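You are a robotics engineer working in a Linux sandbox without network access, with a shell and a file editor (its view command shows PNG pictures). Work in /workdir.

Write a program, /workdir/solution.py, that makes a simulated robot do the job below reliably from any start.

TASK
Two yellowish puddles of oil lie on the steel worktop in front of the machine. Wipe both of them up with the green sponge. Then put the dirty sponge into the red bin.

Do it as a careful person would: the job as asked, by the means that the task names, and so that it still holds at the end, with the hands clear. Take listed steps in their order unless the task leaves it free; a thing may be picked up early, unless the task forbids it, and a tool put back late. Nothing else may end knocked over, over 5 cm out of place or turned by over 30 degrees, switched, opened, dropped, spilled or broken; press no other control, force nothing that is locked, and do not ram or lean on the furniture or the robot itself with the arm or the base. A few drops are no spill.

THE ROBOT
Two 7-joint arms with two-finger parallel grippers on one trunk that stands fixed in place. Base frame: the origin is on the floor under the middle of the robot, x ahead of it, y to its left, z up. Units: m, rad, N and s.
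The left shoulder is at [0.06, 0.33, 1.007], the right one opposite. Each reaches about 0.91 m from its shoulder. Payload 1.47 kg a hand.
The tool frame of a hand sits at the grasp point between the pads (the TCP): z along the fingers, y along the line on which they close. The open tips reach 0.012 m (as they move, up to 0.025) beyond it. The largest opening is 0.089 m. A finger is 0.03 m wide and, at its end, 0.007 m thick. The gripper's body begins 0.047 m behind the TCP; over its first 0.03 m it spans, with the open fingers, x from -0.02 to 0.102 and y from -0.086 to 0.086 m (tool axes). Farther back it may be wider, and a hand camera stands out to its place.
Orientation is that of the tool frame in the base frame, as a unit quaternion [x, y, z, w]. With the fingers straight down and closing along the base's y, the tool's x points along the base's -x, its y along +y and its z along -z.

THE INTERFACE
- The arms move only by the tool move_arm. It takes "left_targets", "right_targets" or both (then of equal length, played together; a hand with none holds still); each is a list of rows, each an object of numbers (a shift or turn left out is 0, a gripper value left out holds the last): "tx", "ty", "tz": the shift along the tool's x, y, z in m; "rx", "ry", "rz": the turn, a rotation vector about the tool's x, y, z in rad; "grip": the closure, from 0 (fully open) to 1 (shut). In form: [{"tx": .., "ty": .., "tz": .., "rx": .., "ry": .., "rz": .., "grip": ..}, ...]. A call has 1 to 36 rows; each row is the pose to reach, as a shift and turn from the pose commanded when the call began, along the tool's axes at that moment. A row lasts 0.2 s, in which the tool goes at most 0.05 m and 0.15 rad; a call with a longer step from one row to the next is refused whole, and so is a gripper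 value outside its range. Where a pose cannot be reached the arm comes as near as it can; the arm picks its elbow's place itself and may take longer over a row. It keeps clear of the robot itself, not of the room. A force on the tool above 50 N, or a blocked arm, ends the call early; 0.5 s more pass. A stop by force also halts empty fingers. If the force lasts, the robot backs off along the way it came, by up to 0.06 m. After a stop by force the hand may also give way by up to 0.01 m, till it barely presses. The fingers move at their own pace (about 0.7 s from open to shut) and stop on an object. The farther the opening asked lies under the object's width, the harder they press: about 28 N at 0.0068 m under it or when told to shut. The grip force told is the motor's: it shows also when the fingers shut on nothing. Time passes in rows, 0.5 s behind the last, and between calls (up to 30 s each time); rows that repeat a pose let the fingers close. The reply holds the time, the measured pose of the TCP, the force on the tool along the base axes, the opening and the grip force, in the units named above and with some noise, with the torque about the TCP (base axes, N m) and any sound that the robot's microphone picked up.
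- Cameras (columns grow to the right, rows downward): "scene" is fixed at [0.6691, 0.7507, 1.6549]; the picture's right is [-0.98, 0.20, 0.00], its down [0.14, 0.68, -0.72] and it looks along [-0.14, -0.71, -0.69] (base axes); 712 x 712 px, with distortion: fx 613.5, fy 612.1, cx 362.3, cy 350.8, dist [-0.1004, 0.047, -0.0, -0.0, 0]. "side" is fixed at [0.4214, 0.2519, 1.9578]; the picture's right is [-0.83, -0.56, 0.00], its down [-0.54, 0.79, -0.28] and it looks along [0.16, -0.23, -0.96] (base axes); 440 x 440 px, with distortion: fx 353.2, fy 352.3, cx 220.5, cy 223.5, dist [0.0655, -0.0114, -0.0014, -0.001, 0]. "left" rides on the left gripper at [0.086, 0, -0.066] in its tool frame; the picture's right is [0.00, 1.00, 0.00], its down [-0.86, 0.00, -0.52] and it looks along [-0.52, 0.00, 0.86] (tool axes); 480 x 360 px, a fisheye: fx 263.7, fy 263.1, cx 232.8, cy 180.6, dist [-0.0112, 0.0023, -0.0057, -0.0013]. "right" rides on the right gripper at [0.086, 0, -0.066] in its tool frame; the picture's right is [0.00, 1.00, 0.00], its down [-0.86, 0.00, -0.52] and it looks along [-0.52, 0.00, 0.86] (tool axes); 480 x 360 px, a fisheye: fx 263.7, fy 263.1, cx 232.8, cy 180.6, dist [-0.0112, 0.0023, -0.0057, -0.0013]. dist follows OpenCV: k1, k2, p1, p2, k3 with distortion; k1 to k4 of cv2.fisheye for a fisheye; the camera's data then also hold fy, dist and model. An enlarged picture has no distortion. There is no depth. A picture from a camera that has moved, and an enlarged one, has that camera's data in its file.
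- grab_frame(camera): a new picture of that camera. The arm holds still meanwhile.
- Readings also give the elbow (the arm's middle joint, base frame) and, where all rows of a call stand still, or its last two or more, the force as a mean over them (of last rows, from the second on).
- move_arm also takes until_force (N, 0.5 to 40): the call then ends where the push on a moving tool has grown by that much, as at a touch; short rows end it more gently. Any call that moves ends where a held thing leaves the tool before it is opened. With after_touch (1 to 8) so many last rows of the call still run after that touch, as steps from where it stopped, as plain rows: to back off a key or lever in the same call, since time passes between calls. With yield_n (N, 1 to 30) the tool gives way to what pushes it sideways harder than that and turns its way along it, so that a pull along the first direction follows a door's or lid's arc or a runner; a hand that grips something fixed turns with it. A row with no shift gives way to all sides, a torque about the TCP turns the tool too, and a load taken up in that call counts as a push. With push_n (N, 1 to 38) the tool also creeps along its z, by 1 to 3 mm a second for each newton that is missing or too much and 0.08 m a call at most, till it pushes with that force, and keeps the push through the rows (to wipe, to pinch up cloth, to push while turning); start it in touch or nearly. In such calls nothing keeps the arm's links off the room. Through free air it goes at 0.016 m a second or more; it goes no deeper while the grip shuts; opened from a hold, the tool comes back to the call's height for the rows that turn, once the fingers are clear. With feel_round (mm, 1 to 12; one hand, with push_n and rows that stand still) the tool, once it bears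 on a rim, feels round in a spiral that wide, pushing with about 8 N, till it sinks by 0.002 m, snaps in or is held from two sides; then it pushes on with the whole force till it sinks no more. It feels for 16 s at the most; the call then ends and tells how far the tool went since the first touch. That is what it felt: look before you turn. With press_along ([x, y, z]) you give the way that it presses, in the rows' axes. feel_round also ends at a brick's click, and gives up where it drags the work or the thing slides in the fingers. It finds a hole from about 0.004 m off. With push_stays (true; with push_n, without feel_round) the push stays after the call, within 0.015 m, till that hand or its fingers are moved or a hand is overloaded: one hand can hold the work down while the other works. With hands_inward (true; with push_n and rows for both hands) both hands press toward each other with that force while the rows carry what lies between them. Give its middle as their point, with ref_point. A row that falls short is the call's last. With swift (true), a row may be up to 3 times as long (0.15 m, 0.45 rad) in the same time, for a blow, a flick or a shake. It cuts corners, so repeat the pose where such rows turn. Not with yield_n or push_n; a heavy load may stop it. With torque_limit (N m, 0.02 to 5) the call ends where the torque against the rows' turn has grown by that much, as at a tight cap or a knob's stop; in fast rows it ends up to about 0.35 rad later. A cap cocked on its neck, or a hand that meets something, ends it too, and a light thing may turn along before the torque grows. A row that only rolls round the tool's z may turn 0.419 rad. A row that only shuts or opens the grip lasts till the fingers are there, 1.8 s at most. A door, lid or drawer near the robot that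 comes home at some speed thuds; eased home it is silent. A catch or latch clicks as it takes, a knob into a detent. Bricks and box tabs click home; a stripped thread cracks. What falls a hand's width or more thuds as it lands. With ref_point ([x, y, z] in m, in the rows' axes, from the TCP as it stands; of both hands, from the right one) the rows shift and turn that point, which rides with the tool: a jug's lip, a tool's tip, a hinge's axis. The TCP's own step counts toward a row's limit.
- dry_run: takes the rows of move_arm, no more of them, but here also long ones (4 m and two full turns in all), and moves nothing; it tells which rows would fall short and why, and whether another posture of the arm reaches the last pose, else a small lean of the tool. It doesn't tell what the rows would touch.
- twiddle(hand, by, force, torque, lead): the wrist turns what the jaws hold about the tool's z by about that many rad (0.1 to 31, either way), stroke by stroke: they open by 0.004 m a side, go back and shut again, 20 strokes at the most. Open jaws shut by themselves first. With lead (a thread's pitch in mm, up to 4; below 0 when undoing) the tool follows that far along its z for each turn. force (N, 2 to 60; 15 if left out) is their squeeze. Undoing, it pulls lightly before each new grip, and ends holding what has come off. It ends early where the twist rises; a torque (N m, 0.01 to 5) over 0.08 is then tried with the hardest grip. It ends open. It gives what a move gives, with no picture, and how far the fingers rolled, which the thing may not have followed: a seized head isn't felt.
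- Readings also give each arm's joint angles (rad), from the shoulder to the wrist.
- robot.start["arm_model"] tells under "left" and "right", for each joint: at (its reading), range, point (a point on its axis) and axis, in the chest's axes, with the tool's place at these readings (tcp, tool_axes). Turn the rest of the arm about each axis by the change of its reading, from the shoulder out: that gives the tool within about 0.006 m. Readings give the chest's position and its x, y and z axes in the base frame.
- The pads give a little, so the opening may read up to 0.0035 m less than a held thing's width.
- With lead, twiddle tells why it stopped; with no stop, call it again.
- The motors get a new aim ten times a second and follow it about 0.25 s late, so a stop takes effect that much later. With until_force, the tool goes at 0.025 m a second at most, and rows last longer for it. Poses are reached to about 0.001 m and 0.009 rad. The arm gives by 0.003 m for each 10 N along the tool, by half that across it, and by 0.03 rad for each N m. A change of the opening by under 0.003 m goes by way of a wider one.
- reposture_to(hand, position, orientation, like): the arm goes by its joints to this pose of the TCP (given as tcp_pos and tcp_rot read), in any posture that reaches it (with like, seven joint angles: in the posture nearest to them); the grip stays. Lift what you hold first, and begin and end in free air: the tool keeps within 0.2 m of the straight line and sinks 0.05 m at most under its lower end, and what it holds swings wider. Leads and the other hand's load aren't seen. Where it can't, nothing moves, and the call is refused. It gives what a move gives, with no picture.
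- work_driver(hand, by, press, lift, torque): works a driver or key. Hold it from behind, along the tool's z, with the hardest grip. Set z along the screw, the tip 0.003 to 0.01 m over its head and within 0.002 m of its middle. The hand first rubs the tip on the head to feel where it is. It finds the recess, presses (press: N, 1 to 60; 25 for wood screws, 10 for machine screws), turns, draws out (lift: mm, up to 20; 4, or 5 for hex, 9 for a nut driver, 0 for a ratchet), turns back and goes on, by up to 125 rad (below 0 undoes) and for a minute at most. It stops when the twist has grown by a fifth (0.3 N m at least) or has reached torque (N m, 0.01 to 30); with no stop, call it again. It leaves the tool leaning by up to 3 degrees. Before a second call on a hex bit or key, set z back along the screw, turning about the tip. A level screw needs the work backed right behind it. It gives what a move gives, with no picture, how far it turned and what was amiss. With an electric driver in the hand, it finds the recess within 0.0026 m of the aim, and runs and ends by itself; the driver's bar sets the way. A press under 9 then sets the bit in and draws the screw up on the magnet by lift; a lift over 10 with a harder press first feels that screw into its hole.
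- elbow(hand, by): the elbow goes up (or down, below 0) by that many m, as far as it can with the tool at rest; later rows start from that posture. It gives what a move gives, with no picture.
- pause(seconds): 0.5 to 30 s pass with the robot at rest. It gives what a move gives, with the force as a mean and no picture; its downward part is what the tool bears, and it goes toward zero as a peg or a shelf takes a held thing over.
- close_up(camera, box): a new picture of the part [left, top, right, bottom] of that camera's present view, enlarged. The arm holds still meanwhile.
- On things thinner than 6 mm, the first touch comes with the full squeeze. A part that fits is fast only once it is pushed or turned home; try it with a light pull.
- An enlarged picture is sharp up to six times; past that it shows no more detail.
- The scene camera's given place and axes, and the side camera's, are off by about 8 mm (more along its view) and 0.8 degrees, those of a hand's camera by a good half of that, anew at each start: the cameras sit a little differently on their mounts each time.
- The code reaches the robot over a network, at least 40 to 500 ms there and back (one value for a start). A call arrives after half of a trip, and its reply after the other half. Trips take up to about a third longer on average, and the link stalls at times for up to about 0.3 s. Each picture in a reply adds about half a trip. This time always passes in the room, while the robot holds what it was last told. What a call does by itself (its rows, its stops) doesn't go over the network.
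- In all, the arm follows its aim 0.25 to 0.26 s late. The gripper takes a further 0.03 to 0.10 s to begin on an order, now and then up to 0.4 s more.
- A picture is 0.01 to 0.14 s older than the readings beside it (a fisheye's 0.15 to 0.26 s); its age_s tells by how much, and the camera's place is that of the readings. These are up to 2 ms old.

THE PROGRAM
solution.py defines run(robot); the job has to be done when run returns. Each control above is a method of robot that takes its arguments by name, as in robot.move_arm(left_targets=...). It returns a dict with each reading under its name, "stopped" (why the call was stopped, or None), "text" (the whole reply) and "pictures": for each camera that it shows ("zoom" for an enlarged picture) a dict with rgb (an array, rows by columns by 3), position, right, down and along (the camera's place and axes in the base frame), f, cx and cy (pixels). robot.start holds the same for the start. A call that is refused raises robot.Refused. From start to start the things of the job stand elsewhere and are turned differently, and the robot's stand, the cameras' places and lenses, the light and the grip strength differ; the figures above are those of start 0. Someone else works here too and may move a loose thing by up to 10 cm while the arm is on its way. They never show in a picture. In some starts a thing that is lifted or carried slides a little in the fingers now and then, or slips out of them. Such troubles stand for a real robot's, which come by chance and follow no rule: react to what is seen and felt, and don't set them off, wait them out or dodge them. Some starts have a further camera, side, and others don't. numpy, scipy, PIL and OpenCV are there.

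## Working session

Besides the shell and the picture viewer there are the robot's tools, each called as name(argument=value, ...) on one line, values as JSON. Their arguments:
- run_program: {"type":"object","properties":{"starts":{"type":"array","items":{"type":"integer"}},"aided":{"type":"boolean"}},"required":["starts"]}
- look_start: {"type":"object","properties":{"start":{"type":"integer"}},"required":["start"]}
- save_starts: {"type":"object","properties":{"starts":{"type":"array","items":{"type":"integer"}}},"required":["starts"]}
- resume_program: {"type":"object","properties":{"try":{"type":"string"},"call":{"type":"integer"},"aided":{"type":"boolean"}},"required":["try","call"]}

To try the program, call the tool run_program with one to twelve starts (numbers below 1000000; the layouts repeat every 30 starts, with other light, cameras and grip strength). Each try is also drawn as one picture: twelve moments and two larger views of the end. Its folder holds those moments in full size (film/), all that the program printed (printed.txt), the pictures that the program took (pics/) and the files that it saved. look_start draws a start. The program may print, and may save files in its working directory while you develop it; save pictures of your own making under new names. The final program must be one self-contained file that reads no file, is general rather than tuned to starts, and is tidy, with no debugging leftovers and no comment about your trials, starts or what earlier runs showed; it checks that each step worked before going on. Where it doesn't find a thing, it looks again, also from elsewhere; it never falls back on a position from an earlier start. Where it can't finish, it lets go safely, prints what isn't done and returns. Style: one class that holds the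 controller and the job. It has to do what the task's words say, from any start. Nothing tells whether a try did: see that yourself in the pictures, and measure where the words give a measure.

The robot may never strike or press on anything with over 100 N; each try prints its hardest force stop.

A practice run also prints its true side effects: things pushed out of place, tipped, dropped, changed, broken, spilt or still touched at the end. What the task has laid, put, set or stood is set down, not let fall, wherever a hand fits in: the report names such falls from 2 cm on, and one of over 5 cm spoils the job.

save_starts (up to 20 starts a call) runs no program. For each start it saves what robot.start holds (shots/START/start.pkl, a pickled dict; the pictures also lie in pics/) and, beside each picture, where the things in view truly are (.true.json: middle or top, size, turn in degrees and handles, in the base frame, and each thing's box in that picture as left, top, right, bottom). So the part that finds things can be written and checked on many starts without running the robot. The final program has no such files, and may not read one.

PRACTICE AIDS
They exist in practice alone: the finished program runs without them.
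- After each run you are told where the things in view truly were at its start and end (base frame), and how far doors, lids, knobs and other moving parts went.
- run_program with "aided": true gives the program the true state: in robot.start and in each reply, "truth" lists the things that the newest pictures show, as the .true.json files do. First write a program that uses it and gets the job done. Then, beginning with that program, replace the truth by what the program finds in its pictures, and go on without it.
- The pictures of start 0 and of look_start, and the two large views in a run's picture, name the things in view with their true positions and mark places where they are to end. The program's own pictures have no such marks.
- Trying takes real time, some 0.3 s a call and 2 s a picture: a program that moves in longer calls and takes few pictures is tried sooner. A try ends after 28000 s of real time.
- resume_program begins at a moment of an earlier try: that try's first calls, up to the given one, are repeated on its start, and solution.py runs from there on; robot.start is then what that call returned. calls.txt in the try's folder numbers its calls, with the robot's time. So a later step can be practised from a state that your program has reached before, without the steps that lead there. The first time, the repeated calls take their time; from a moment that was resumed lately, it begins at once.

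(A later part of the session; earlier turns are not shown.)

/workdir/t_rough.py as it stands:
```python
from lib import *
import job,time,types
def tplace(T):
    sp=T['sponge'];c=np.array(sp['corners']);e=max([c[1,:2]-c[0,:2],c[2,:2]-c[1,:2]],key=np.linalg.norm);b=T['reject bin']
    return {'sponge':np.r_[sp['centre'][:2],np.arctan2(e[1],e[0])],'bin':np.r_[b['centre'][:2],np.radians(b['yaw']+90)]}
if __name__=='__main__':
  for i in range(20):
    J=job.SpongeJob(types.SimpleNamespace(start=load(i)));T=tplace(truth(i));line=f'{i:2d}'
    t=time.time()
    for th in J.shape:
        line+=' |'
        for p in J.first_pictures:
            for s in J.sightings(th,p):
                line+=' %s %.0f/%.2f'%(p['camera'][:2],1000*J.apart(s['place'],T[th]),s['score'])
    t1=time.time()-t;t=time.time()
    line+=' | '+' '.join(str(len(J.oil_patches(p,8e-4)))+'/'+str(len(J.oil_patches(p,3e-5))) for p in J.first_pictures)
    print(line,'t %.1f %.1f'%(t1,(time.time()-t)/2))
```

run_program(starts=[20,22,29,21,0,3,6,7,10,14,16,19], aided=true)

```text
start 20: the program crashed; ended at 120 s after 78 calls; force stops 0; side effects: sponge was laid on the spill, not wiped over it; picture: runs/018_start20/film.png
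truly, at the start (base frame, m): sponge middle [0.642, 0.202, 0.836]; reject bin middle [0.709, -0.302, 0.882], turned -105.0 degrees
truly, at the end (base frame, m): sponge middle [0.638, -0.127, 0.852]; reject bin middle [0.711, -0.362, 0.882], turned -105.0 degrees; gauge plunger middle [0.9, -0.55, 1.096], slid to -0.0 (shut 0.0, open 0.045)
truly, parts that move: gauge plunger slides from 0 (shut) to 45 (open) mm: -0 at the start, -0 to -0 on the way, -0 at the end; reset button slides from 0 (shut) to 4 (open) mm: -0 at the start, -0 to -0 on the way, -0 at the end; outfeed guard slides from 0 (shut) to 380 (open) mm: 0 at the start, 0 to 0 on the way, 0 at the end
Traceback (most recent call last):
  File "solution.py", line 1012, in run
    Drop(robot).run()
    ~~~~~~~~~~~~~~~^^
  File "solution.py", line 974, in run
    super().run(); self.zoom()
    ~~~~~~~~~~~^^
  File "solution.py", line 873, in run
    self.put_sponge_in_bin()
    ~~~~~~~~~~~~~~~~~~~~~~^^
  File "solution.py", line 853, in put_sponge_in_bin
    elif self.take_for_bin(grip):
         ~~~~~~~~~~~~~~~~~^^^^^^
  File "solution.py", line 782, in take_for_bin
    if not self.lies_ready("right", grip):
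           ~~~~~~~~~~~~~~~^^^^^^^^^^^^^^^
  File "solution.py", line 757, in lies_ready
    self.sponge = self.locate(hand, "sponge", self.sponge)["place"]
                  ~~~~~~~~~~~^^^^^^^^^^^^^^^^^^^^^^^^^^^^^
  File "solution.py", line 406, in locate
    seen = self.spot(thing, [self.look(hand, target)], target)
  File "solution.py", line 926, in spot
    s = super().spot(thing, pictures, near)
  File "solution.py", line 387, in spot
    shapes = [thing] + ["sponge on edge"] * (thing == "sponge" and self.tumbled)
                       ~~~~~~~~~~~~~~~~~~~^~~~~~~~~~~~~~~~~~~~~~~~~~~~~~~~~~~~~~
TypeError: can't multiply sequence by non-int of type 'numpy.bool'

start 22: the program crashed; ended at 113 s after 63 calls; force stops 0; side effects: sponge was dropped, not set down; sponge was let fall 14 cm into its place; picture: runs/018_start22/film.png
truly, at the start (base frame, m): sponge middle [0.735, 0.291, 0.836]; reject bin middle [0.672, -0.445, 0.882], turned 72.0 degrees
truly, at the end (base frame, m): sponge middle [0.677, -0.297, 0.836]; reject bin middle [0.672, -0.445, 0.882], turned 72.0 degrees; gauge plunger middle [0.85, -0.55, 1.096], slid to -0.0 (shut 0.0, open 0.045); red cap middle [0.861, -0.692, 0.987], turned -90.0 degrees; red cap middle [0.611, 0.579, 0.83], turned -90.0 degrees; capped black tube middle [0.861, -0.692, 0.908], turned -90.0 degrees; outfeed guard middle [1.001, -0.603, 1.151], slid to 0.0 (shut 0.0, open 0.38); red cap middle [0.861, -0.754, 0.987], turned -20.0 degrees
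truly, parts that move: gauge plunger slides from 0 (shut) to 45 (open) mm: -0 at the start, -0 to -0 on the way, -0 at the end; outfeed guard slides from 0 (shut) to 380 (open) mm: 0 at the start, 0 to 0 on the way, 0 at the end; reset button slides from 0 (shut) to 4 (open) mm: -0 at the start, -0 to -0 on the way, -0 at the end; emergency stop button slides from 0 (shut) to 8 (open) mm: 0 at the start, 0 to 0 on the way, 0 at the end; cycle button slides from 0 (shut) to 4 (open) mm: -0 at the start, -0 to -0 on the way, -0 at the end; fill button slides from 0 (shut) to 4 (open) mm: -0 at the start, -0 to -0 on the way, -0 at the end; dose dial turns from 0 (shut) to 90 (open) degrees: 0 at the start, 0 to 0 on the way, 0 at the end; head up button slides from 0 (shut) to 4 (open) mm: -0 at the start, -0 to -0 on the way, -0 at the end
Traceback (most recent call last):
  File "solution.py", line 1012, in run
    Drop(robot).run()
    ~~~~~~~~~~~~~~~^^
  File "solution.py", line 974, in run
    super().run(); self.zoom()
    ~~~~~~~~~~~^^
  File "solution.py", line 873, in run
    self.put_sponge_in_bin()
    ~~~~~~~~~~~~~~~~~~~~~~^^
  File "solution.py", line 853, in put_sponge_in_bin
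    elif self.take_for_bin(grip):
         ~~~~~~~~~~~~~~~~~^^^^^^
  File "solution.py", line 782, in take_for_bin
    if not self.lies_ready("right", grip):
           ~~~~~~~~~~~~~~~^^^^^^^^^^^^^^^
  File "solution.py", line 757, in lies_ready
    self.sponge = self.locate(hand, "sponge", self.sponge)["place"]
                  ~~~~~~~~~~~^^^^^^^^^^^^^^^^^^^^^^^^^^^^^
  File "solution.py", line 406, in locate
    seen = self.spot(thing, [self.look(hand, target)], target)
  File "solution.py", line 926, in spot
    s = super().spot(thing, pictures, near)
  File "solution.py", line 387, in spot
    shapes = [thing] + ["sponge on edge"] * (thing == "sponge" and self.tumbled)
                       ~~~~~~~~~~~~~~~~~~~^~~~~~~~~~~~~~~~~~~~~~~~~~~~~~~~~~~~~~
TypeError: can't multiply sequence by non-int of type 'numpy.bool'

start 29: the program crashed; ended at 101 s after 63 calls; force stops 0; side effects: sponge was dropped, not set down; sponge was laid on the spill, not wiped over it; sponge was let fall 14 cm into its place; picture: runs/018_start29/film.png
truly, at the start (base frame, m): sponge middle [0.59, 0.419, 0.836]; reject bin middle [0.634, -0.242, 0.882], turned -119.0 degrees
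truly, at the end (base frame, m): sponge middle [0.613, -0.064, 0.836]; reject bin middle [0.634, -0.242, 0.882], turned -119.0 degrees; gauge plunger middle [0.8, -0.45, 1.096], slid to -0.0 (shut 0.0, open 0.045); red cap middle [0.811, -0.592, 0.987], turned -90.0 degrees
truly, parts that move: gauge plunger slides from 0 (shut) to 45 (open) mm: -0 at the start, -0 to -0 on the way, -0 at the end; outfeed guard slides from 0 (shut) to 380 (open) mm: 0 at the start, 0 to 0 on the way, 0 at the end; reset button slides from 0 (shut) to 4 (open) mm: -0 at the start, -0 to -0 on the way, -0 at the end; cycle button slides from 0 (shut) to 4 (open) mm: -0 at the start, -0 to -0 on the way, -0 at the end; emergency stop button slides from 0 (shut) to 8 (open) mm: 0 at the start, 0 to 0 on the way, 0 at the end; fill button slides from 0 (shut) to 4 (open) mm: -0 at the start, -0 to -0 on the way, -0 at the end; dose dial turns from 0 (shut) to 90 (open) degrees: 0 at the start, 0 to 0 on the way, 0 at the end; head up button slides from 0 (shut) to 4 (open) mm: -0 at the start, -0 to -0 on the way, -0 at the end
Traceback (most recent call last):
  File "solution.py", line 1012, in run
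    Drop(robot).run()
    ~~~~~~~~~~~~~~~^^
  File "solution.py", line 974, in run
    super().run(); self.zoom()
    ~~~~~~~~~~~^^
  File "solution.py", line 873, in run
    self.put_sponge_in_bin()
    ~~~~~~~~~~~~~~~~~~~~~~^^
  File "solution.py", line 853, in put_sponge_in_bin
    elif self.take_for_bin(grip):
         ~~~~~~~~~~~~~~~~~^^^^^^
  File "solution.py", line 782, in take_for_bin
    if not self.lies_ready("right", grip):
           ~~~~~~~~~~~~~~~^^^^^^^^^^^^^^^
  File "solution.py", line 757, in lies_ready
    self.sponge = self.locate(hand, "sponge", self.sponge)["place"]
                  ~~~~~~~~~~~^^^^^^^^^^^^^^^^^^^^^^^^^^^^^
  File "solution.py", line 406, in locate
    seen = self.spot(thing, [self.look(hand, target)], target)
  File "solution.py", line 926, in spot
    s = super().spot(thing, pictures, near)
  File "solution.py", line 387, in spot
    shapes = [thing] + ["sponge on edge"] * (thing == "sponge" and self.tumbled)
                       ~~~~~~~~~~~~~~~~~~~^~~~~~~~~~~~~~~~~~~~~~~~~~~~~~~~~~~~~~
TypeError: can't multiply sequence by non-int of type 'numpy.bool'

start 21: the program crashed; ended at 99 s after 63 calls; force stops 0; side effects: sponge was dropped, not set down; sponge was let fall 14 cm into its place; picture: runs/018_start21/film.png
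truly, at the start (base frame, m): sponge middle [0.639, 0.298, 0.836]; reject bin middle [0.762, -0.195, 0.882], turned -178.0 degrees
truly, at the end (base frame, m): sponge middle [0.686, -0.032, 0.836]; reject bin middle [0.762, -0.195, 0.882], turned -178.0 degrees; gauge plunger middle [0.85, -0.5, 1.096], slid to -0.0 (shut 0.0, open 0.045)
truly, parts that move: gauge plunger slides from 0 (shut) to 45 (open) mm: -0 at the start, -0 to -0 on the way, -0 at the end; outfeed guard slides from 0 (shut) to 380 (open) mm: 0 at the start, 0 to 0 on the way, 0 at the end; reset button slides from 0 (shut) to 4 (open) mm: -0 at the start, -0 to -0 on the way, -0 at the end; cycle button slides from 0 (shut) to 4 (open) mm: -0 at the start, -0 to -0 on the way, -0 at the end; emergency stop button slides from 0 (shut) to 8 (open) mm: 0 at the start, 0 to 0 on the way, 0 at the end
Traceback (most recent call last):
  File "solution.py", line 1012, in run
    Drop(robot).run()
    ~~~~~~~~~~~~~~~^^
  File "solution.py", line 974, in run
    super().run(); self.zoom()
    ~~~~~~~~~~~^^
  File "solution.py", line 873, in run
    self.put_sponge_in_bin()
    ~~~~~~~~~~~~~~~~~~~~~~^^
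  File "solution.py", line 853, in put_sponge_in_bin
    elif self.take_for_bin(grip):
         ~~~~~~~~~~~~~~~~~^^^^^^
  File "solution.py", line 782, in take_for_bin
    if not self.lies_ready("right", grip):
           ~~~~~~~~~~~~~~~^^^^^^^^^^^^^^^
  File "solution.py", line 757, in lies_ready
    self.sponge = self.locate(hand, "sponge", self.sponge)["place"]
                  ~~~~~~~~~~~^^^^^^^^^^^^^^^^^^^^^^^^^^^^^
  File "solution.py", line 406, in locate
    seen = self.spot(thing, [self.look(hand, target)], target)
  File "solution.py", line 926, in spot
    s = super().spot(thing, pictures, near)
  File "solution.py", line 387, in spot
    shapes = [thing] + ["sponge on edge"] * (thing == "sponge" and self.tumbled)
                       ~~~~~~~~~~~~~~~~~~~^~~~~~~~~~~~~~~~~~~~~~~~~~~~~~~~~~~~~~
TypeError: can't multiply sequence by non-int of type 'numpy.bool'

start 0: the program crashed; ended at 122 s after 63 calls; force stops 0; side effects: sponge was dropped, not set down; sponge was laid on the spill, not wiped over it; sponge was let fall 13 cm into its place; picture: runs/018_start0/film.png
truly, at the start (base frame, m): sponge middle [0.586, 0.387, 0.836]; reject bin middle [0.756, -0.264, 0.882], turned 135.0 degrees
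truly, at the end (base frame, m): sponge middle [0.69, -0.153, 0.836]; reject bin middle [0.756, -0.264, 0.882], turned 135.0 degrees; gauge plunger middle [0.8, -0.5, 1.096], slid to -0.0 (shut 0.0, open 0.045); outfeed guard middle [0.952, -0.553, 1.151], slid to 0.0 (shut 0.0, open 0.38); red cap middle [0.811, -0.642, 0.987], turned -90.0 degrees; red cap middle [0.561, 0.629, 0.83], turned -90.0 degrees
truly, parts that move: gauge plunger slides from 0 (shut) to 45 (open) mm: -0 at the start, -0 to -0 on the way, -0 at the end; outfeed guard slides from 0 (shut) to 380 (open) mm: 0 at the start, 0 to 0 on the way, 0 at the end; reset button slides from 0 (shut) to 4 (open) mm: -0 at the start, -0 to -0 on the way, -0 at the end; cycle button slides from 0 (shut) to 4 (open) mm: -0 at the start, -0 to -0 on the way, -0 at the end; emergency stop button slides from 0 (shut) to 8 (open) mm: 0 at the start, 0 to 0 on the way, 0 at the end; fill button slides from 0 (shut) to 4 (open) mm: -0 at the start, -0 to -0 on the way, -0 at the end; dose dial turns from 0 (shut) to 90 (open) degrees: 0 at the start, 0 to 0 on the way, 0 at the end; head up button slides from 0 (shut) to 4 (open) mm: -0 at the start, -0 to -0 on the way, -0 at the end
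Traceback (most recent call last):
  File "solution.py", line 1012, in run
    Drop(robot).run()
    ~~~~~~~~~~~~~~~^^
  File "solution.py", line 974, in run
    super().run(); self.zoom()
    ~~~~~~~~~~~^^
  File "solution.py", line 873, in run
    self.put_sponge_in_bin()
    ~~~~~~~~~~~~~~~~~~~~~~^^
  File "solution.py", line 853, in put_sponge_in_bin
    elif self.take_for_bin(grip):
         ~~~~~~~~~~~~~~~~~^^^^^^
  File "solution.py", line 782, in take_for_bin
    if not self.lies_ready("right", grip):
           ~~~~~~~~~~~~~~~^^^^^^^^^^^^^^^
  File "solution.py", line 757, in lies_ready
    self.sponge = self.locate(hand, "sponge", self.sponge)["place"]
                  ~~~~~~~~~~~^^^^^^^^^^^^^^^^^^^^^^^^^^^^^
  File "solution.py", line 406, in locate
    seen = self.spot(thing, [self.look(hand, target)], target)
  File "solution.py", line 926, in spot
    s = super().spot(thing, pictures, near)
  File "solution.py", line 387, in spot
    shapes = [thing] + ["sponge on edge"] * (thing == "sponge" and self.tumbled)
                       ~~~~~~~~~~~~~~~~~~~^~~~~~~~~~~~~~~~~~~~~~~~~~~~~~~~~~~~~~
TypeError: can't multiply sequence by non-int of type 'numpy.bool'

start 3: the program crashed; ended at 121 s after 80 calls; force stops 0; side effects: sponge was dropped, not set down; sponge was laid on the spill, not wiped over it; sponge was let fall 14 cm into its place; picture: runs/018_start3/film.png
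truly, at the start (base frame, m): sponge middle [0.792, 0.484, 0.836]; reject bin middle [0.853, -0.221, 0.882], turned -98.0 degrees
truly, at the end (base frame, m): sponge middle [0.767, -0.092, 0.836]; reject bin middle [0.853, -0.221, 0.882], turned -98.0 degrees; gauge plunger middle [0.9, -0.45, 1.096], slid to -0.0 (shut 0.0, open 0.045); outfeed guard middle [1.052, -0.503, 1.151], slid to 0.0 (shut 0.0, open 0.38); red cap middle [0.911, -0.592, 0.987], turned -90.0 degrees
truly, parts that move: gauge plunger slides from 0 (shut) to 45 (open) mm: -0 at the start, -0 to -0 on the way, -0 at the end; outfeed guard slides from 0 (shut) to 380 (open) mm: 0 at the start, 0 to 0 on the way, 0 at the end; reset button slides from 0 (shut) to 4 (open) mm: -0 at the start, -0 to -0 on the way, -0 at the end; cycle button slides from 0 (shut) to 4 (open) mm: -0 at the start, -0 to -0 on the way, -0 at the end; emergency stop button slides from 0 (shut) to 8 (open) mm: 0 at the start, 0 to 0 on the way, 0 at the end; fill button slides from 0 (shut) to 4 (open) mm: -0 at the start, -0 to -0 on the way, -0 at the end; dose dial turns from 0 (shut) to 90 (open) degrees: 0 at the start, 0 to 0 on the way, 0 at the end; head up button slides from 0 (shut) to 4 (open) mm: -0 at the start, -0 to -0 on the way, -0 at the end
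Traceback (most recent call last):
  File "solution.py", line 1012, in run
    Drop(robot).run()
    ~~~~~~~~~~~~~~~^^
  File "solution.py", line 974, in run
    super().run(); self.zoom()
    ~~~~~~~~~~~^^
  File "solution.py", line 873, in run
    self.put_sponge_in_bin()
    ~~~~~~~~~~~~~~~~~~~~~~^^
  File "solution.py", line 853, in put_sponge_in_bin
    elif self.take_for_bin(grip):
         ~~~~~~~~~~~~~~~~~^^^^^^
  File "solution.py", line 782, in take_for_bin
    if not self.lies_ready("right", grip):
           ~~~~~~~~~~~~~~~^^^^^^^^^^^^^^^
  File "solution.py", line 757, in lies_ready
    self.sponge = self.locate(hand, "sponge", self.sponge)["place"]
                  ~~~~~~~~~~~^^^^^^^^^^^^^^^^^^^^^^^^^^^^^
  File "solution.py", line 406, in locate
    seen = self.spot(thing, [self.look(hand, target)], target)
  File "solution.py", line 926, in spot
    s = super().spot(thing, pictures, near)
  File "solution.py", line 387, in spot
    shapes = [thing] + ["sponge on edge"] * (thing == "sponge" and self.tumbled)
                       ~~~~~~~~~~~~~~~~~~~^~~~~~~~~~~~~~~~~~~~~~~~~~~~~~~~~~~~~~
TypeError: can't multiply sequence by non-int of type 'numpy.bool'

start 6: the program crashed; ended at 132 s after 80 calls; force stops 0; side effects: none; picture: runs/018_start6/film.png
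truly, at the start (base frame, m): sponge middle [0.607, 0.342, 0.836]; reject bin middle [0.614, -0.465, 0.882], turned 16.0 degrees
truly, at the end (base frame, m): sponge middle [0.635, -0.281, 0.836]; reject bin middle [0.688, -0.517, 0.882], turned 15.0 degrees; gauge plunger middle [0.85, -0.55, 1.096], slid to -0.0 (shut 0.0, open 0.045); red cap middle [0.861, -0.692, 0.987], turned -90.0 degrees; red cap middle [0.611, 0.579, 0.83], turned -90.0 degrees
truly, parts that move: gauge plunger slides from 0 (shut) to 45 (open) mm: -0 at the start, -0 to -0 on the way, -0 at the end; check scale tare button slides from 0 (shut) to 2 (open) mm: -0 at the start, -0 to -0 on the way, -0 at the end; reset button slides from 0 (shut) to 4 (open) mm: -0 at the start, -0 to -0 on the way, -0 at the end; cycle button slides from 0 (shut) to 4 (open) mm: -0 at the start, -0 to -0 on the way, -0 at the end; emergency stop button slides from 0 (shut) to 8 (open) mm: 0 at the start, 0 to 0 on the way, 0 at the end; fill button slides from 0 (shut) to 4 (open) mm: -0 at the start, -0 to -0 on the way, -0 at the end; dose dial turns from 0 (shut) to 90 (open) degrees: 0 at the start, 0 to 0 on the way, 0 at the end; head up button slides from 0 (shut) to 4 (open) mm: -0 at the start, -0 to -0 on the way, -0 at the end
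Traceback (most recent call last):
  File "solution.py", line 1012, in run
    Drop(robot).run()
    ~~~~~~~~~~~~~~~^^
  File "solution.py", line 974, in run
    super().run(); self.zoom()
    ~~~~~~~~~~~^^
  File "solution.py", line 873, in run
    self.put_sponge_in_bin()
    ~~~~~~~~~~~~~~~~~~~~~~^^
  File "solution.py", line 853, in put_sponge_in_bin
    elif self.take_for_bin(grip):
         ~~~~~~~~~~~~~~~~~^^^^^^
  File "solution.py", line 782, in take_for_bin
    if not self.lies_ready("right", grip):
           ~~~~~~~~~~~~~~~^^^^^^^^^^^^^^^
  File "solution.py", line 757, in lies_ready
    self.sponge = self.locate(hand, "sponge", self.sponge)["place"]
                  ~~~~~~~~~~~^^^^^^^^^^^^^^^^^^^^^^^^^^^^^
  File "solution.py", line 406, in locate
    seen = self.spot(thing, [self.look(hand, target)], target)
  File "solution.py", line 926, in spot
    s = super().spot(thing, pictures, near)
  File "solution.py", line 387, in spot
    shapes = [thing] + ["sponge on edge"] * (thing == "sponge" and self.tumbled)
                       ~~~~~~~~~~~~~~~~~~~^~~~~~~~~~~~~~~~~~~~~~~~~~~~~~~~~~~~~~
TypeError: can't multiply sequence by non-int of type 'numpy.bool'

start 7: the program crashed; ended at 120 s after 63 calls; force stops 0; side effects: sponge was dropped, not set down; sponge was let fall 14 cm into its place; picture: runs/018_start7/film.png
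truly, at the start (base frame, m): sponge middle [0.528, 0.4, 0.836]; reject bin middle [0.758, -0.188, 0.882], turned -106.0 degrees
truly, at the end (base frame, m): sponge middle [0.653, -0.029, 0.836]; reject bin middle [0.758, -0.188, 0.882], turned -106.0 degrees; gauge plunger middle [0.8, -0.45, 1.096], slid to -0.0 (shut 0.0, open 0.045); outfeed guard middle [0.951, -0.503, 1.151], slid to 0.0 (shut 0.0, open 0.38); red cap middle [0.811, -0.592, 0.987], turned -90.0 degrees
truly, parts that move: gauge plunger slides from 0 (shut) to 45 (open) mm: -0 at the start, -0 to -0 on the way, -0 at the end; outfeed guard slides from 0 (shut) to 380 (open) mm: 0 at the start, 0 to 0 on the way, 0 at the end; reset button slides from 0 (shut) to 4 (open) mm: -0 at the start, -0 to -0 on the way, -0 at the end; cycle button slides from 0 (shut) to 4 (open) mm: -0 at the start, -0 to -0 on the way, -0 at the end; emergency stop button slides from 0 (shut) to 8 (open) mm: 0 at the start, 0 to 0 on the way, 0 at the end
Traceback (most recent call last):
  File "solution.py", line 1012, in run
    Drop(robot).run()
    ~~~~~~~~~~~~~~~^^
  File "solution.py", line 974, in run
    super().run(); self.zoom()
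    ~~~~~~~~~~~^^
  File "solution.py", line 873, in run
    self.put_sponge_in_bin()
    ~~~~~~~~~~~~~~~~~~~~~~^^
  File "solution.py", line 853, in put_sponge_in_bin
    elif self.take_for_bin(grip):
         ~~~~~~~~~~~~~~~~~^^^^^^
  File "solution.py", line 782, in take_for_bin
    if not self.lies_ready("right", grip):
           ~~~~~~~~~~~~~~~^^^^^^^^^^^^^^^
  File "solution.py", line 757, in lies_ready
    self.sponge = self.locate(hand, "sponge", self.sponge)["place"]
                  ~~~~~~~~~~~^^^^^^^^^^^^^^^^^^^^^^^^^^^^^
  File "solution.py", line 406, in locate
    seen = self.spot(thing, [self.look(hand, target)], target)
  File "solution.py", line 926, in spot
    s = super().spot(thing, pictures, near)
  File "solution.py", line 387, in spot
    shapes = [thing] + ["sponge on edge"] * (thing == "sponge" and self.tumbled)
                       ~~~~~~~~~~~~~~~~~~~^~~~~~~~~~~~~~~~~~~~~~~~~~~~~~~~~~~~~~
TypeError: can't multiply sequence by non-int of type 'numpy.bool'

start 10: the program crashed; ended at 99 s after 63 calls; force stops 0; side effects: sponge was dropped, not set down; sponge was let fall 14 cm into its place; picture: runs/018_start10/film.png
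truly, at the start (base frame, m): sponge middle [0.572, 0.332, 0.836]; reject bin middle [0.7, -0.252, 0.882], turned -70.0 degrees
truly, at the end (base frame, m): sponge middle [0.645, -0.131, 0.836]; reject bin middle [0.7, -0.252, 0.882], turned -70.0 degrees; gauge plunger middle [0.8, -0.5, 1.096], slid to -0.0 (shut 0.0, open 0.045); red cap middle [0.561, 0.629, 0.83], turned -90.0 degrees
truly, parts that move: gauge plunger slides from 0 (shut) to 45 (open) mm: -0 at the start, -0 to -0 on the way, -0 at the end; outfeed guard slides from 0 (shut) to 380 (open) mm: 0 at the start, 0 to 0 on the way, 0 at the end; reset button slides from 0 (shut) to 4 (open) mm: -0 at the start, -0 to -0 on the way, -0 at the end; cycle button slides from 0 (shut) to 4 (open) mm: -0 at the start, -0 to -0 on the way, -0 at the end; emergency stop button slides from 0 (shut) to 8 (open) mm: 0 at the start, 0 to 0 on the way, 0 at the end; fill button slides from 0 (shut) to 4 (open) mm: -0 at the start, -0 to -0 on the way, -0 at the end
Traceback (most recent call last):
  File "solution.py", line 1012, in run
    Drop(robot).run()
    ~~~~~~~~~~~~~~~^^
  File "solution.py", line 974, in run
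    super().run(); self.zoom()
    ~~~~~~~~~~~^^
  File "solution.py", line 873, in run
    self.put_sponge_in_bin()
    ~~~~~~~~~~~~~~~~~~~~~~^^
  File "solution.py", line 853, in put_sponge_in_bin
    elif self.take_for_bin(grip):
         ~~~~~~~~~~~~~~~~~^^^^^^
  File "solution.py", line 782, in take_for_bin
    if not self.lies_ready("right", grip):
           ~~~~~~~~~~~~~~~^^^^^^^^^^^^^^^
  File "solution.py", line 757, in lies_ready
    self.sponge = self.locate(hand, "sponge", self.sponge)["place"]
                  ~~~~~~~~~~~^^^^^^^^^^^^^^^^^^^^^^^^^^^^^
  File "solution.py", line 406, in locate
    seen = self.spot(thing, [self.look(hand, target)], target)
  File "solution.py", line 926, in spot
    s = super().spot(thing, pictures, near)
  File "solution.py", line 387, in spot
    shapes = [thing] + ["sponge on edge"] * (thing == "sponge" and self.tumbled)
                       ~~~~~~~~~~~~~~~~~~~^~~~~~~~~~~~~~~~~~~~~~~~~~~~~~~~~~~~~~
TypeError: can't multiply sequence by non-int of type 'numpy.bool'

start 14: the program crashed; ended at 124 s after 63 calls; force stops 0; side effects: sponge was dropped, not set down; sponge was laid on the spill, not wiped over it; sponge was let fall 12 cm into its place; picture: runs/018_start14/film.png
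truly, at the start (base frame, m): sponge middle [0.71, 0.344, 0.836]; reject bin middle [0.653, -0.366, 0.882], turned 135.0 degrees
truly, at the end (base frame, m): sponge middle [0.533, -0.184, 0.836]; reject bin middle [0.653, -0.366, 0.882], turned 135.0 degrees; gauge plunger middle [0.8, -0.5, 1.096], slid to -0.0 (shut 0.0, open 0.045); red cap middle [0.811, -0.642, 0.987], turned -90.0 degrees; outfeed guard middle [0.952, -0.553, 1.151], slid to 0.0 (shut 0.0, open 0.38); red cap middle [0.561, 0.629, 0.83], turned -90.0 degrees; capped black tube middle [0.811, -0.642, 0.908], turned -90.0 degrees; red cap middle [0.811, -0.704, 0.987], turned -20.0 degrees
truly, parts that move: gauge plunger slides from 0 (shut) to 45 (open) mm: -0 at the start, -0 to -0 on the way, -0 at the end; outfeed guard slides from 0 (shut) to 380 (open) mm: 0 at the start, 0 to 0 on the way, 0 at the end; reset button slides from 0 (shut) to 4 (open) mm: -0 at the start, -0 to -0 on the way, -0 at the end; emergency stop button slides from 0 (shut) to 8 (open) mm: 0 at the start, 0 to 0 on the way, 0 at the end; cycle button slides from 0 (shut) to 4 (open) mm: -0 at the start, -0 to -0 on the way, -0 at the end; fill button slides from 0 (shut) to 4 (open) mm: -0 at the start, -0 to -0 on the way, -0 at the end; dose dial turns from 0 (shut) to 90 (open) degrees: 0 at the start, 0 to 0 on the way, 0 at the end; head up button slides from 0 (shut) to 4 (open) mm: -0 at the start, -0 to -0 on the way, -0 at the end
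Traceback (most recent call last):
  File "solution.py", line 1012, in run
    Drop(robot).run()
    ~~~~~~~~~~~~~~~^^
  File "solution.py", line 974, in run
    super().run(); self.zoom()
    ~~~~~~~~~~~^^
  File "solution.py", line 873, in run
    self.put_sponge_in_bin()
    ~~~~~~~~~~~~~~~~~~~~~~^^
  File "solution.py", line 853, in put_sponge_in_bin
    elif self.take_for_bin(grip):
         ~~~~~~~~~~~~~~~~~^^^^^^
  File "solution.py", line 782, in take_for_bin
    if not self.lies_ready("right", grip):
           ~~~~~~~~~~~~~~~^^^^^^^^^^^^^^^
  File "solution.py", line 757, in lies_ready
    self.sponge = self.locate(hand, "sponge", self.sponge)["place"]
                  ~~~~~~~~~~~^^^^^^^^^^^^^^^^^^^^^^^^^^^^^
  File "solution.py", line 406, in locate
    seen = self.spot(thing, [self.look(hand, target)], target)
  File "solution.py", line 926, in spot
    s = super().spot(thing, pictures, near)
  File "solution.py", line 387, in spot
    shapes = [thing] + ["sponge on edge"] * (thing == "sponge" and self.tumbled)
                       ~~~~~~~~~~~~~~~~~~~^~~~~~~~~~~~~~~~~~~~~~~~~~~~~~~~~~~~~~
TypeError: can't multiply sequence by non-int of type 'numpy.bool'

start 16: the program crashed; ended at 124 s after 63 calls; force stops 0; side effects: sponge was dropped, not set down; sponge was let fall 14 cm into its place; picture: runs/018_start16/film.png
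truly, at the start (base frame, m): sponge middle [0.723, 0.427, 0.836]; reject bin middle [0.564, -0.451, 0.882], turned -174.0 degrees; red cap middle [0.561, 0.679, 0.83], turned -90.0 degrees; red cap middle [0.561, 0.725, 0.83], turned -90.0 degrees
truly, at the end (base frame, m): sponge middle [0.58, -0.281, 0.836]; reject bin middle [0.564, -0.451, 0.882], turned -174.0 degrees; gauge plunger middle [0.8, -0.45, 1.096], slid to -0.0 (shut 0.0, open 0.045); red cap middle [0.811, -0.592, 0.987], turned -90.0 degrees; check scale middle [0.585, -0.68, 0.829], turned -90.0 degrees; check scale tare button middle [0.499, -0.735, 0.839], slid to -0.0 (shut 0.0, open 0.002); red cap middle [0.811, -0.654, 0.987], turned -20.0 degrees; capped black tube middle [0.811, -0.592, 0.908], turned -90.0 degrees
truly, parts that move: gauge plunger slides from 0 (shut) to 45 (open) mm: -0 at the start, -0 to -0 on the way, -0 at the end; check scale tare button slides from 0 (shut) to 2 (open) mm: -0 at the start, -0 to -0 on the way, -0 at the end; outfeed guard slides from 0 (shut) to 380 (open) mm: 0 at the start, 0 to 0 on the way, 0 at the end; reset button slides from 0 (shut) to 4 (open) mm: -0 at the start, -0 to -0 on the way, -0 at the end; cycle button slides from 0 (shut) to 4 (open) mm: -0 at the start, -0 to -0 on the way, -0 at the end; emergency stop button slides from 0 (shut) to 8 (open) mm: 0 at the start, 0 to 0 on the way, 0 at the end; fill button slides from 0 (shut) to 4 (open) mm: -0 at the start, -0 to -0 on the way, -0 at the end; dose dial turns from 0 (shut) to 90 (open) degrees: 0 at the start, 0 to 0 on the way, 0 at the end
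Traceback (most recent call last):
  File "solution.py", line 1012, in run
    Drop(robot).run()
    ~~~~~~~~~~~~~~~^^
  File "solution.py", line 974, in run
    super().run(); self.zoom()
    ~~~~~~~~~~~^^
  File "solution.py", line 873, in run
    self.put_sponge_in_bin()
    ~~~~~~~~~~~~~~~~~~~~~~^^
  File "solution.py", line 853, in put_sponge_in_bin
    elif self.take_for_bin(grip):
         ~~~~~~~~~~~~~~~~~^^^^^^
  File "solution.py", line 782, in take_for_bin
    if not self.lies_ready("right", grip):
           ~~~~~~~~~~~~~~~^^^^^^^^^^^^^^^
  File "solution.py", line 757, in lies_ready
    self.sponge = self.locate(hand, "sponge", self.sponge)["place"]
                  ~~~~~~~~~~~^^^^^^^^^^^^^^^^^^^^^^^^^^^^^
  File "solution.py", line 406, in locate
    seen = self.spot(thing, [self.look(hand, target)], target)
  File "solution.py", line 926, in spot
    s = super().spot(thing, pictures, near)
  File "solution.py", line 387, in spot
    shapes = [thing] + ["sponge on edge"] * (thing == "sponge" and self.tumbled)
                       ~~~~~~~~~~~~~~~~~~~^~~~~~~~~~~~~~~~~~~~~~~~~~~~~~~~~~~~~~
TypeError: can't multiply sequence by non-int of type 'numpy.bool'

start 19: the program crashed; ended at 105 s after 63 calls; force stops 0; side effects: sponge was dropped, not set down; sponge was laid on the spill, not wiped over it; sponge was let fall 14 cm into its place; picture: runs/018_start19/film.png
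truly, at the start (base frame, m): sponge middle [0.589, 0.31, 0.836]; reject bin middle [0.609, -0.258, 0.882], turned 136.0 degrees
truly, at the end (base frame, m): sponge middle [0.605, -0.089, 0.836]; reject bin middle [0.609, -0.258, 0.882], turned 136.0 degrees; gauge plunger middle [0.8, -0.55, 1.096], slid to -0.0 (shut 0.0, open 0.045); red cap middle [0.561, 0.579, 0.83], turned -90.0 degrees; red cap middle [0.561, 0.625, 0.83], turned -90.0 degrees; red cap middle [0.608, 0.605, 0.83], turned -90.0 degrees; cap tray middle [0.585, 0.625, 0.829], turned -90.0 degrees
truly, parts that move: gauge plunger slides from 0 (shut) to 45 (open) mm: -0 at the start, -0 to -0 on the way, -0 at the end; reset button slides from 0 (shut) to 4 (open) mm: -0 at the start, -0 to -0 on the way, -0 at the end; cycle button slides from 0 (shut) to 4 (open) mm: -0 at the start, -0 to -0 on the way, -0 at the end; emergency stop button slides from 0 (shut) to 8 (open) mm: 0 at the start, 0 to 0 on the way, 0 at the end; fill button slides from 0 (shut) to 4 (open) mm: -0 at the start, -0 to -0 on the way, -0 at the end; dose dial turns from 0 (shut) to 90 (open) degrees: 0 at the start, 0 to 0 on the way, 0 at the end
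Traceback (most recent call last):
  File "solution.py", line 1012, in run
    Drop(robot).run()
    ~~~~~~~~~~~~~~~^^
  File "solution.py", line 974, in run
    super().run(); self.zoom()
    ~~~~~~~~~~~^^
  File "solution.py", line 873, in run
    self.put_sponge_in_bin()
    ~~~~~~~~~~~~~~~~~~~~~~^^
  File "solution.py", line 853, in put_sponge_in_bin
    elif self.take_for_bin(grip):
         ~~~~~~~~~~~~~~~~~^^^^^^
  File "solution.py", line 782, in take_for_bin
    if not self.lies_ready("right", grip):
           ~~~~~~~~~~~~~~~^^^^^^^^^^^^^^^
  File "solution.py", line 757, in lies_ready
    self.sponge = self.locate(hand, "sponge", self.sponge)["place"]
                  ~~~~~~~~~~~^^^^^^^^^^^^^^^^^^^^^^^^^^^^^
  File "solution.py", line 406, in locate
    seen = self.spot(thing, [self.look(hand, target)], target)
  File "solution.py", line 926, in spot
    s = super().spot(thing, pictures, near)
  File "solution.py", line 387, in spot
    shapes = [thing] + ["sponge on edge"] * (thing == "sponge" and self.tumbled)
                       ~~~~~~~~~~~~~~~~~~~^~~~~~~~~~~~~~~~~~~~~~~~~~~~~~~~~~~~~~
TypeError: can't multiply sequence by non-int of type 'numpy.bool'
```

```bash
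cd /workdir && python3 - <<'E'
s=open('job.py').read()
a='''shapes = [thing] + ["sponge on edge"] * (thing == "sponge" and self.tumbled)'''
assert a in s
s=s.replace(a,'''shapes = [thing, "sponge on edge"] if thing == "sponge" and self.tumbled else [thing]''')
open('job.py','w').write(s)
E
sed -n 1,75p mock.py | cut -c1-260; OMP_NUM_THREADS=1 python3 mock.py "[22,28,0]" "[('slip','right',0.3)]" 2>&1 | cut -c1-400
```

```text
"""Crude kinematic stand-in for the robot, for checking the program's logic offline."""
import sys,types,time,importlib
from lib import *
from scipy.spatial.transform import Rotation as Rot
import job
from t_rough import tplace
TOP=.82
def Rz(a): return Rot.from_euler('z',a).as_matrix()
def hitbox(o,d,c,R,h):
    o=(o-c)@R;d=d@R
    with np.errstate(divide='ignore',invalid='ignore'):
        a=(-h-o)/d;b=(h-o)/d
    t0=np.minimum(a,b).max(-1);t1=np.maximum(a,b).min(-1)
    return np.where((t0<t1)&(t0>0),t0,np.inf)
class Mock:
    class Refused(Exception): pass
    def __init__(s,i,seed=0,events=(),verbose=False,side=True):
        s.start=load(i);s.rng=np.random.default_rng(seed+100*i);s.v=verbose
        if not side: del s.start['pictures']['side']
        s.G=job.SpongeJob(types.SimpleNamespace(start=s.start));T=tplace(truth(i))
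        s.bin=T['bin'];s.sp=(np.r_[T['sponge'][:2],TOP+.016],Rz(T['sponge'][2]));s.held=None
        P=[p for p in s.G.first_pictures if p['camera']=='right'][0]
        cs=[p.mean(0) for p in s.G.oil_patches(P,8e-4) if abs(p.mean(0)[1])<.25][:2]
        s.edge=min(c[0] for c in cs)-.1
        s.grid=np.moveaxis(np.mgrid[.3:1.1:.002,-.6:.6:.002],0,-1)
        s.oil=sum((np.linalg.norm(s.grid-c,axis=-1)<.036)*1. for c in cs)
        s.p={h:np.array(s.start[h+'_tcp_pos']) for h in('left','right')}
        s.R={h:Rot.from_quat(s.start[h+'_tcp_rot']).as_matrix() for h in s.p}
        s.yaw={h:s.G.pose(h)[3] for h in s.p};s.w={h:.089 for h in s.p};s.t=0;s.log=[];s.events=list(events);s.n=0;s.pics=0
        s.err={c:s.rng.normal(size=6)*([.003]*3+[.005]*3) for c in s.start['pictures']};s.rays={};s.mingap=1;s.carry=0;s.drop=None
    def note(s,m):
        if m not in s.log[-3:]: s.log.append(m)
        if s.v: print('   ##',m)
    def reply(s,stop=None):
        r={'stopped':stop,'time':s.t,'text':''}
        for h in s.p:
            r[h+'_tcp_pos']=list(s.p[h]);r[h+'_tcp_rot']=list(Rot.from_matrix(s.R[h]).as_quat())
            r[h+'_joint angles']=[0]*6+[s.G.roll_sign[h]*(s.yaw[h]-s.G.azimuth(h,s.p[h]))]
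            r[h+'_grasp_force']=6.5 if s.held and s.held[0]==h else .3;r[h+'_width']=s.w[h];r[h+'_ft_force']=[0,0,0];r[h+'_torque']=[0,0,0]
        return r
    def inbin(s,X):
        l=(X-[*s.bin[:2],TOP])@Rz(s.bin[2]);return l
    def settle(s,why):
        c,R=s.sp;l=s.inbin(c);inside=abs(l[0])<.11 and abs(l[1])<.07
        z=TOP+.016+.004*inside;s.drop=c[2]-z
        if s.drop>.015 or why=='slip': s.note('%s drop %.3f %s'%(why,s.drop,'in bin' if inside else ''))
        c=np.r_[c[:2],z]
        if not inside and abs(l[0])<.16 and abs(l[1])<.12:
            l[1]=np.sign(l[1])*.135;c=np.r_[(Rz(s.bin[2])@l)[:2]+s.bin[:2],z]
        s.sp=(c,Rz(np.arctan2(R[1,0],R[0,0])));s.held=None
    def contact(s,h):
        H=s.G.hull[min(s.G.hull,key=lambda o:abs(o-s.w[h]))]@s.R[h].T+s.p[h];out=[]
        if H[:,2].min()<TOP: out.append('table')
        def wall(X):
            l=s.inbin(X);a,b=np.abs(l[:,0]),np.abs(l[:,1])
            side=np.maximum(np.minimum(.108-a,.071-b),np.maximum(a-.117,b-.0745));up=l[:,2]-.122
            return np.where((side>0)&(up>0),np.hypot(side,up),np.maximum(side,up)).min()
        g=wall(H);s.mingap=min(s.mingap,g)
        if g<0: out.append('bin')
        if s.held and s.held[0]==h:
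            S=np.array([(a,b,c) for a in(-1,0,1) for b in(-1,1) for c in(-1,1)])*job.SPONGE/2@s.sp[1].T+s.sp[0]
            l=s.inbin(s.sp[0]);fl=TOP+.004*(abs(l[0])<.11 and abs(l[1])<.07)
            if S[:,2].min()<fl-.001: out.append('sponge-floor')
            if wall(S)<-.001: out.append('sponge-bin')
        elif not s.held and (np.abs((H-s.sp[0])@s.sp[1])<job.SPONGE/2-.001).all(1).any() and s.w[h]>.06: out.append('sponge')
        o='left' if h=='right' else 'right'
        if np.linalg.norm((s.p[h]-s.p[o])[:2])<.17: out.append('other hand')
        return out
    def event(s,h):
        for e in list(s.events):
            kind=e[0]
            if kind=='sponge' and h==e[1] and not s.held and np.linalg.norm(s.p[h]-s.sp[0])<e[2]:
                for _ in range(100):
                    a=s.rng.uniform(0,7);c=s.sp[0]+s.rng.uniform(.03,.1)*np.r_[np.cos(a),np.sin(a),0]
                    l=s.inbin(c)
Not done: put the sponge into the bin
22 BAD t 379 calls 160 pics 74 cpu 27 gap 0.037 binerr 0.0 ['grip left y 0.4 mm, 0 deg', 'grip right y 0.2 mm, 0 deg', 'slip drop 0.145 ', 'missed'] 
Not done: put the sponge into the bin
28 BAD t 605 calls 296 pics 85 cpu 29 gap 0.019 binerr 0.0 ['grip left y -0.8 mm, 0 deg', 'grip right y -0.3 mm, 1 deg', 'slip drop 0.143 ', 'missed'] 
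Not done: put the sponge into the bin
0 BAD t 302 calls 106 pics 70 cpu 25 gap 0.021 binerr 0.1 ['grip left y -1.2 mm, 0 deg', 'grip right y 0.4 mm, 0 deg', 'slip drop 0.143 ', 'missed'] 
```

```bash
cd /workdir && ls -la && wc -l job.py job_v5.py dev.py stress3.py && ls runs | tail -30
```

```text
total 4728
drwxr-xr-x   7 agent agent    4096 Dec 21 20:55 .
drwxr-xr-x  22 root  root     4096 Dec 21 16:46 ..
drwxr-xr-x   2 agent agent    4096 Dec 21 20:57 __pycache__
-rw-r--r--   1 agent agent    3519 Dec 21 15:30 base.py
-rw-r--r--   1 agent agent    4348 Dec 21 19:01 dev.py
-rw-r--r--   1 agent agent    1490 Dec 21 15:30 e1.py
-rw-r--r--   1 agent agent    1530 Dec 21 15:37 e2.py
-rw-r--r--   1 agent agent    1261 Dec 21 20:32 endview.py
-rw-r--r--   1 agent agent    1524 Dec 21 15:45 handview.py
-rw-r--r--   1 agent agent   47591 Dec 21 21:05 job.py
-rw-r--r--   1 agent agent    9773 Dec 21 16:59 job_old.py
-rw-r--r--   1 agent agent   41970 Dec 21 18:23 job_v2.py
-rw-r--r--   1 agent agent   44399 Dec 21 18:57 job_v3.py
-rw-r--r--   1 agent agent   44788 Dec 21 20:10 job_v4.py
-rw-r--r--   1 agent agent   44959 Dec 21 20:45 job_v5.py
-rw-r--r--   1 agent agent    1352 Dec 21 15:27 lib.py
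-rw-r--r--   1 agent agent 2672928 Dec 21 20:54 m1.png
-rw-r--r--   1 agent agent 1691146 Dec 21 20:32 m2.png
-rw-r--r--   1 agent agent    9651 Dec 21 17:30 mock.py
-rw-r--r--   1 agent agent     654 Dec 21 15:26 mont.py
-rw-r--r--   1 agent agent    1793 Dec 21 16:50 oil0.py
-rw-r--r--   1 agent agent    3021 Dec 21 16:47 perc0.py
-rw-r--r--   1 agent agent    3158 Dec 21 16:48 perc1.py
drwxr-xr-x   2 agent agent    4096 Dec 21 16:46 pics
-rw-r--r--   1 agent agent    3645 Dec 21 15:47 plan0.py
-rw-r--r--   1 agent agent     450 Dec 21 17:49 res_head.py
drwxr-xr-x 100 agent agent    4096 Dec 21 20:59 runs
drwxr-xr-x  36 agent agent    4096 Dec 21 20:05 shots
-rwxr-xr-x   1 agent agent     289 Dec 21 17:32 show.sh
-rw-r--r--   1 agent agent   53250 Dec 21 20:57 solution.py
drwxr-xr-x   3 agent agent    4096 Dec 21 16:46 start0
-rw-r--r--   1 agent agent    2822 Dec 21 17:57 stress.py
-rw-r--r--   1 agent agent    1110 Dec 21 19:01 stress2.py
-rw-r--r--   1 agent agent    1320 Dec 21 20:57 stress3.py
-rw-r--r--   1 agent agent     785 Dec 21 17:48 t_cal.py
-rw-r--r--   1 agent agent    1065 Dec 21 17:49 t_cal2.py
-rw-r--r--   1 agent agent     996 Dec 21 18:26 t_cling.py
-rw-r--r--   1 agent agent     815 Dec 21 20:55 t_edge.py
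-rw-r--r--   1 agent agent     512 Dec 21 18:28 t_events.py
-rw-r--r--   1 agent agent     530 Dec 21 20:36 t_events2.py
-rw-r--r--   1 agent agent     542 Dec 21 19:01 t_inbin.py
-rw-r--r--   1 agent agent     730 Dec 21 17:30 t_oil.py
-rw-r--r--   1 agent agent     822 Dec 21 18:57 t_plan.py
-rw-r--r--   1 agent agent     393 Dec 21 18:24 t_plan2.py
-rw-r--r--   1 agent agent     484 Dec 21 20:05 t_plan3.py
-rw-r--r--   1 agent agent    1513 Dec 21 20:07 t_plan4.py
-rw-r--r--   1 agent agent    1003 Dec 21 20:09 t_plan5.py
-rw-r--r--   1 agent agent     833 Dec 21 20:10 t_plan6.py
-rw-r--r--   1 agent agent     879 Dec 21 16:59 t_rough.py
  887 job.py
  843 job_v5.py
   92 dev.py
   33 stress3.py
 1855 total
014_start4049
014_start777
016_start116
016_start146
016_start152
016_start182
016_start48
016_start56
016_start86
016_start91
017_start13
017_start17
017_start20
017_start21
017_start22
017_start26
017_start28
017_start29
018_start0
018_start10
018_start14
018_start16
018_start19
018_start20
018_start21
018_start22
018_start29
018_start3
018_start6
018_start7
```

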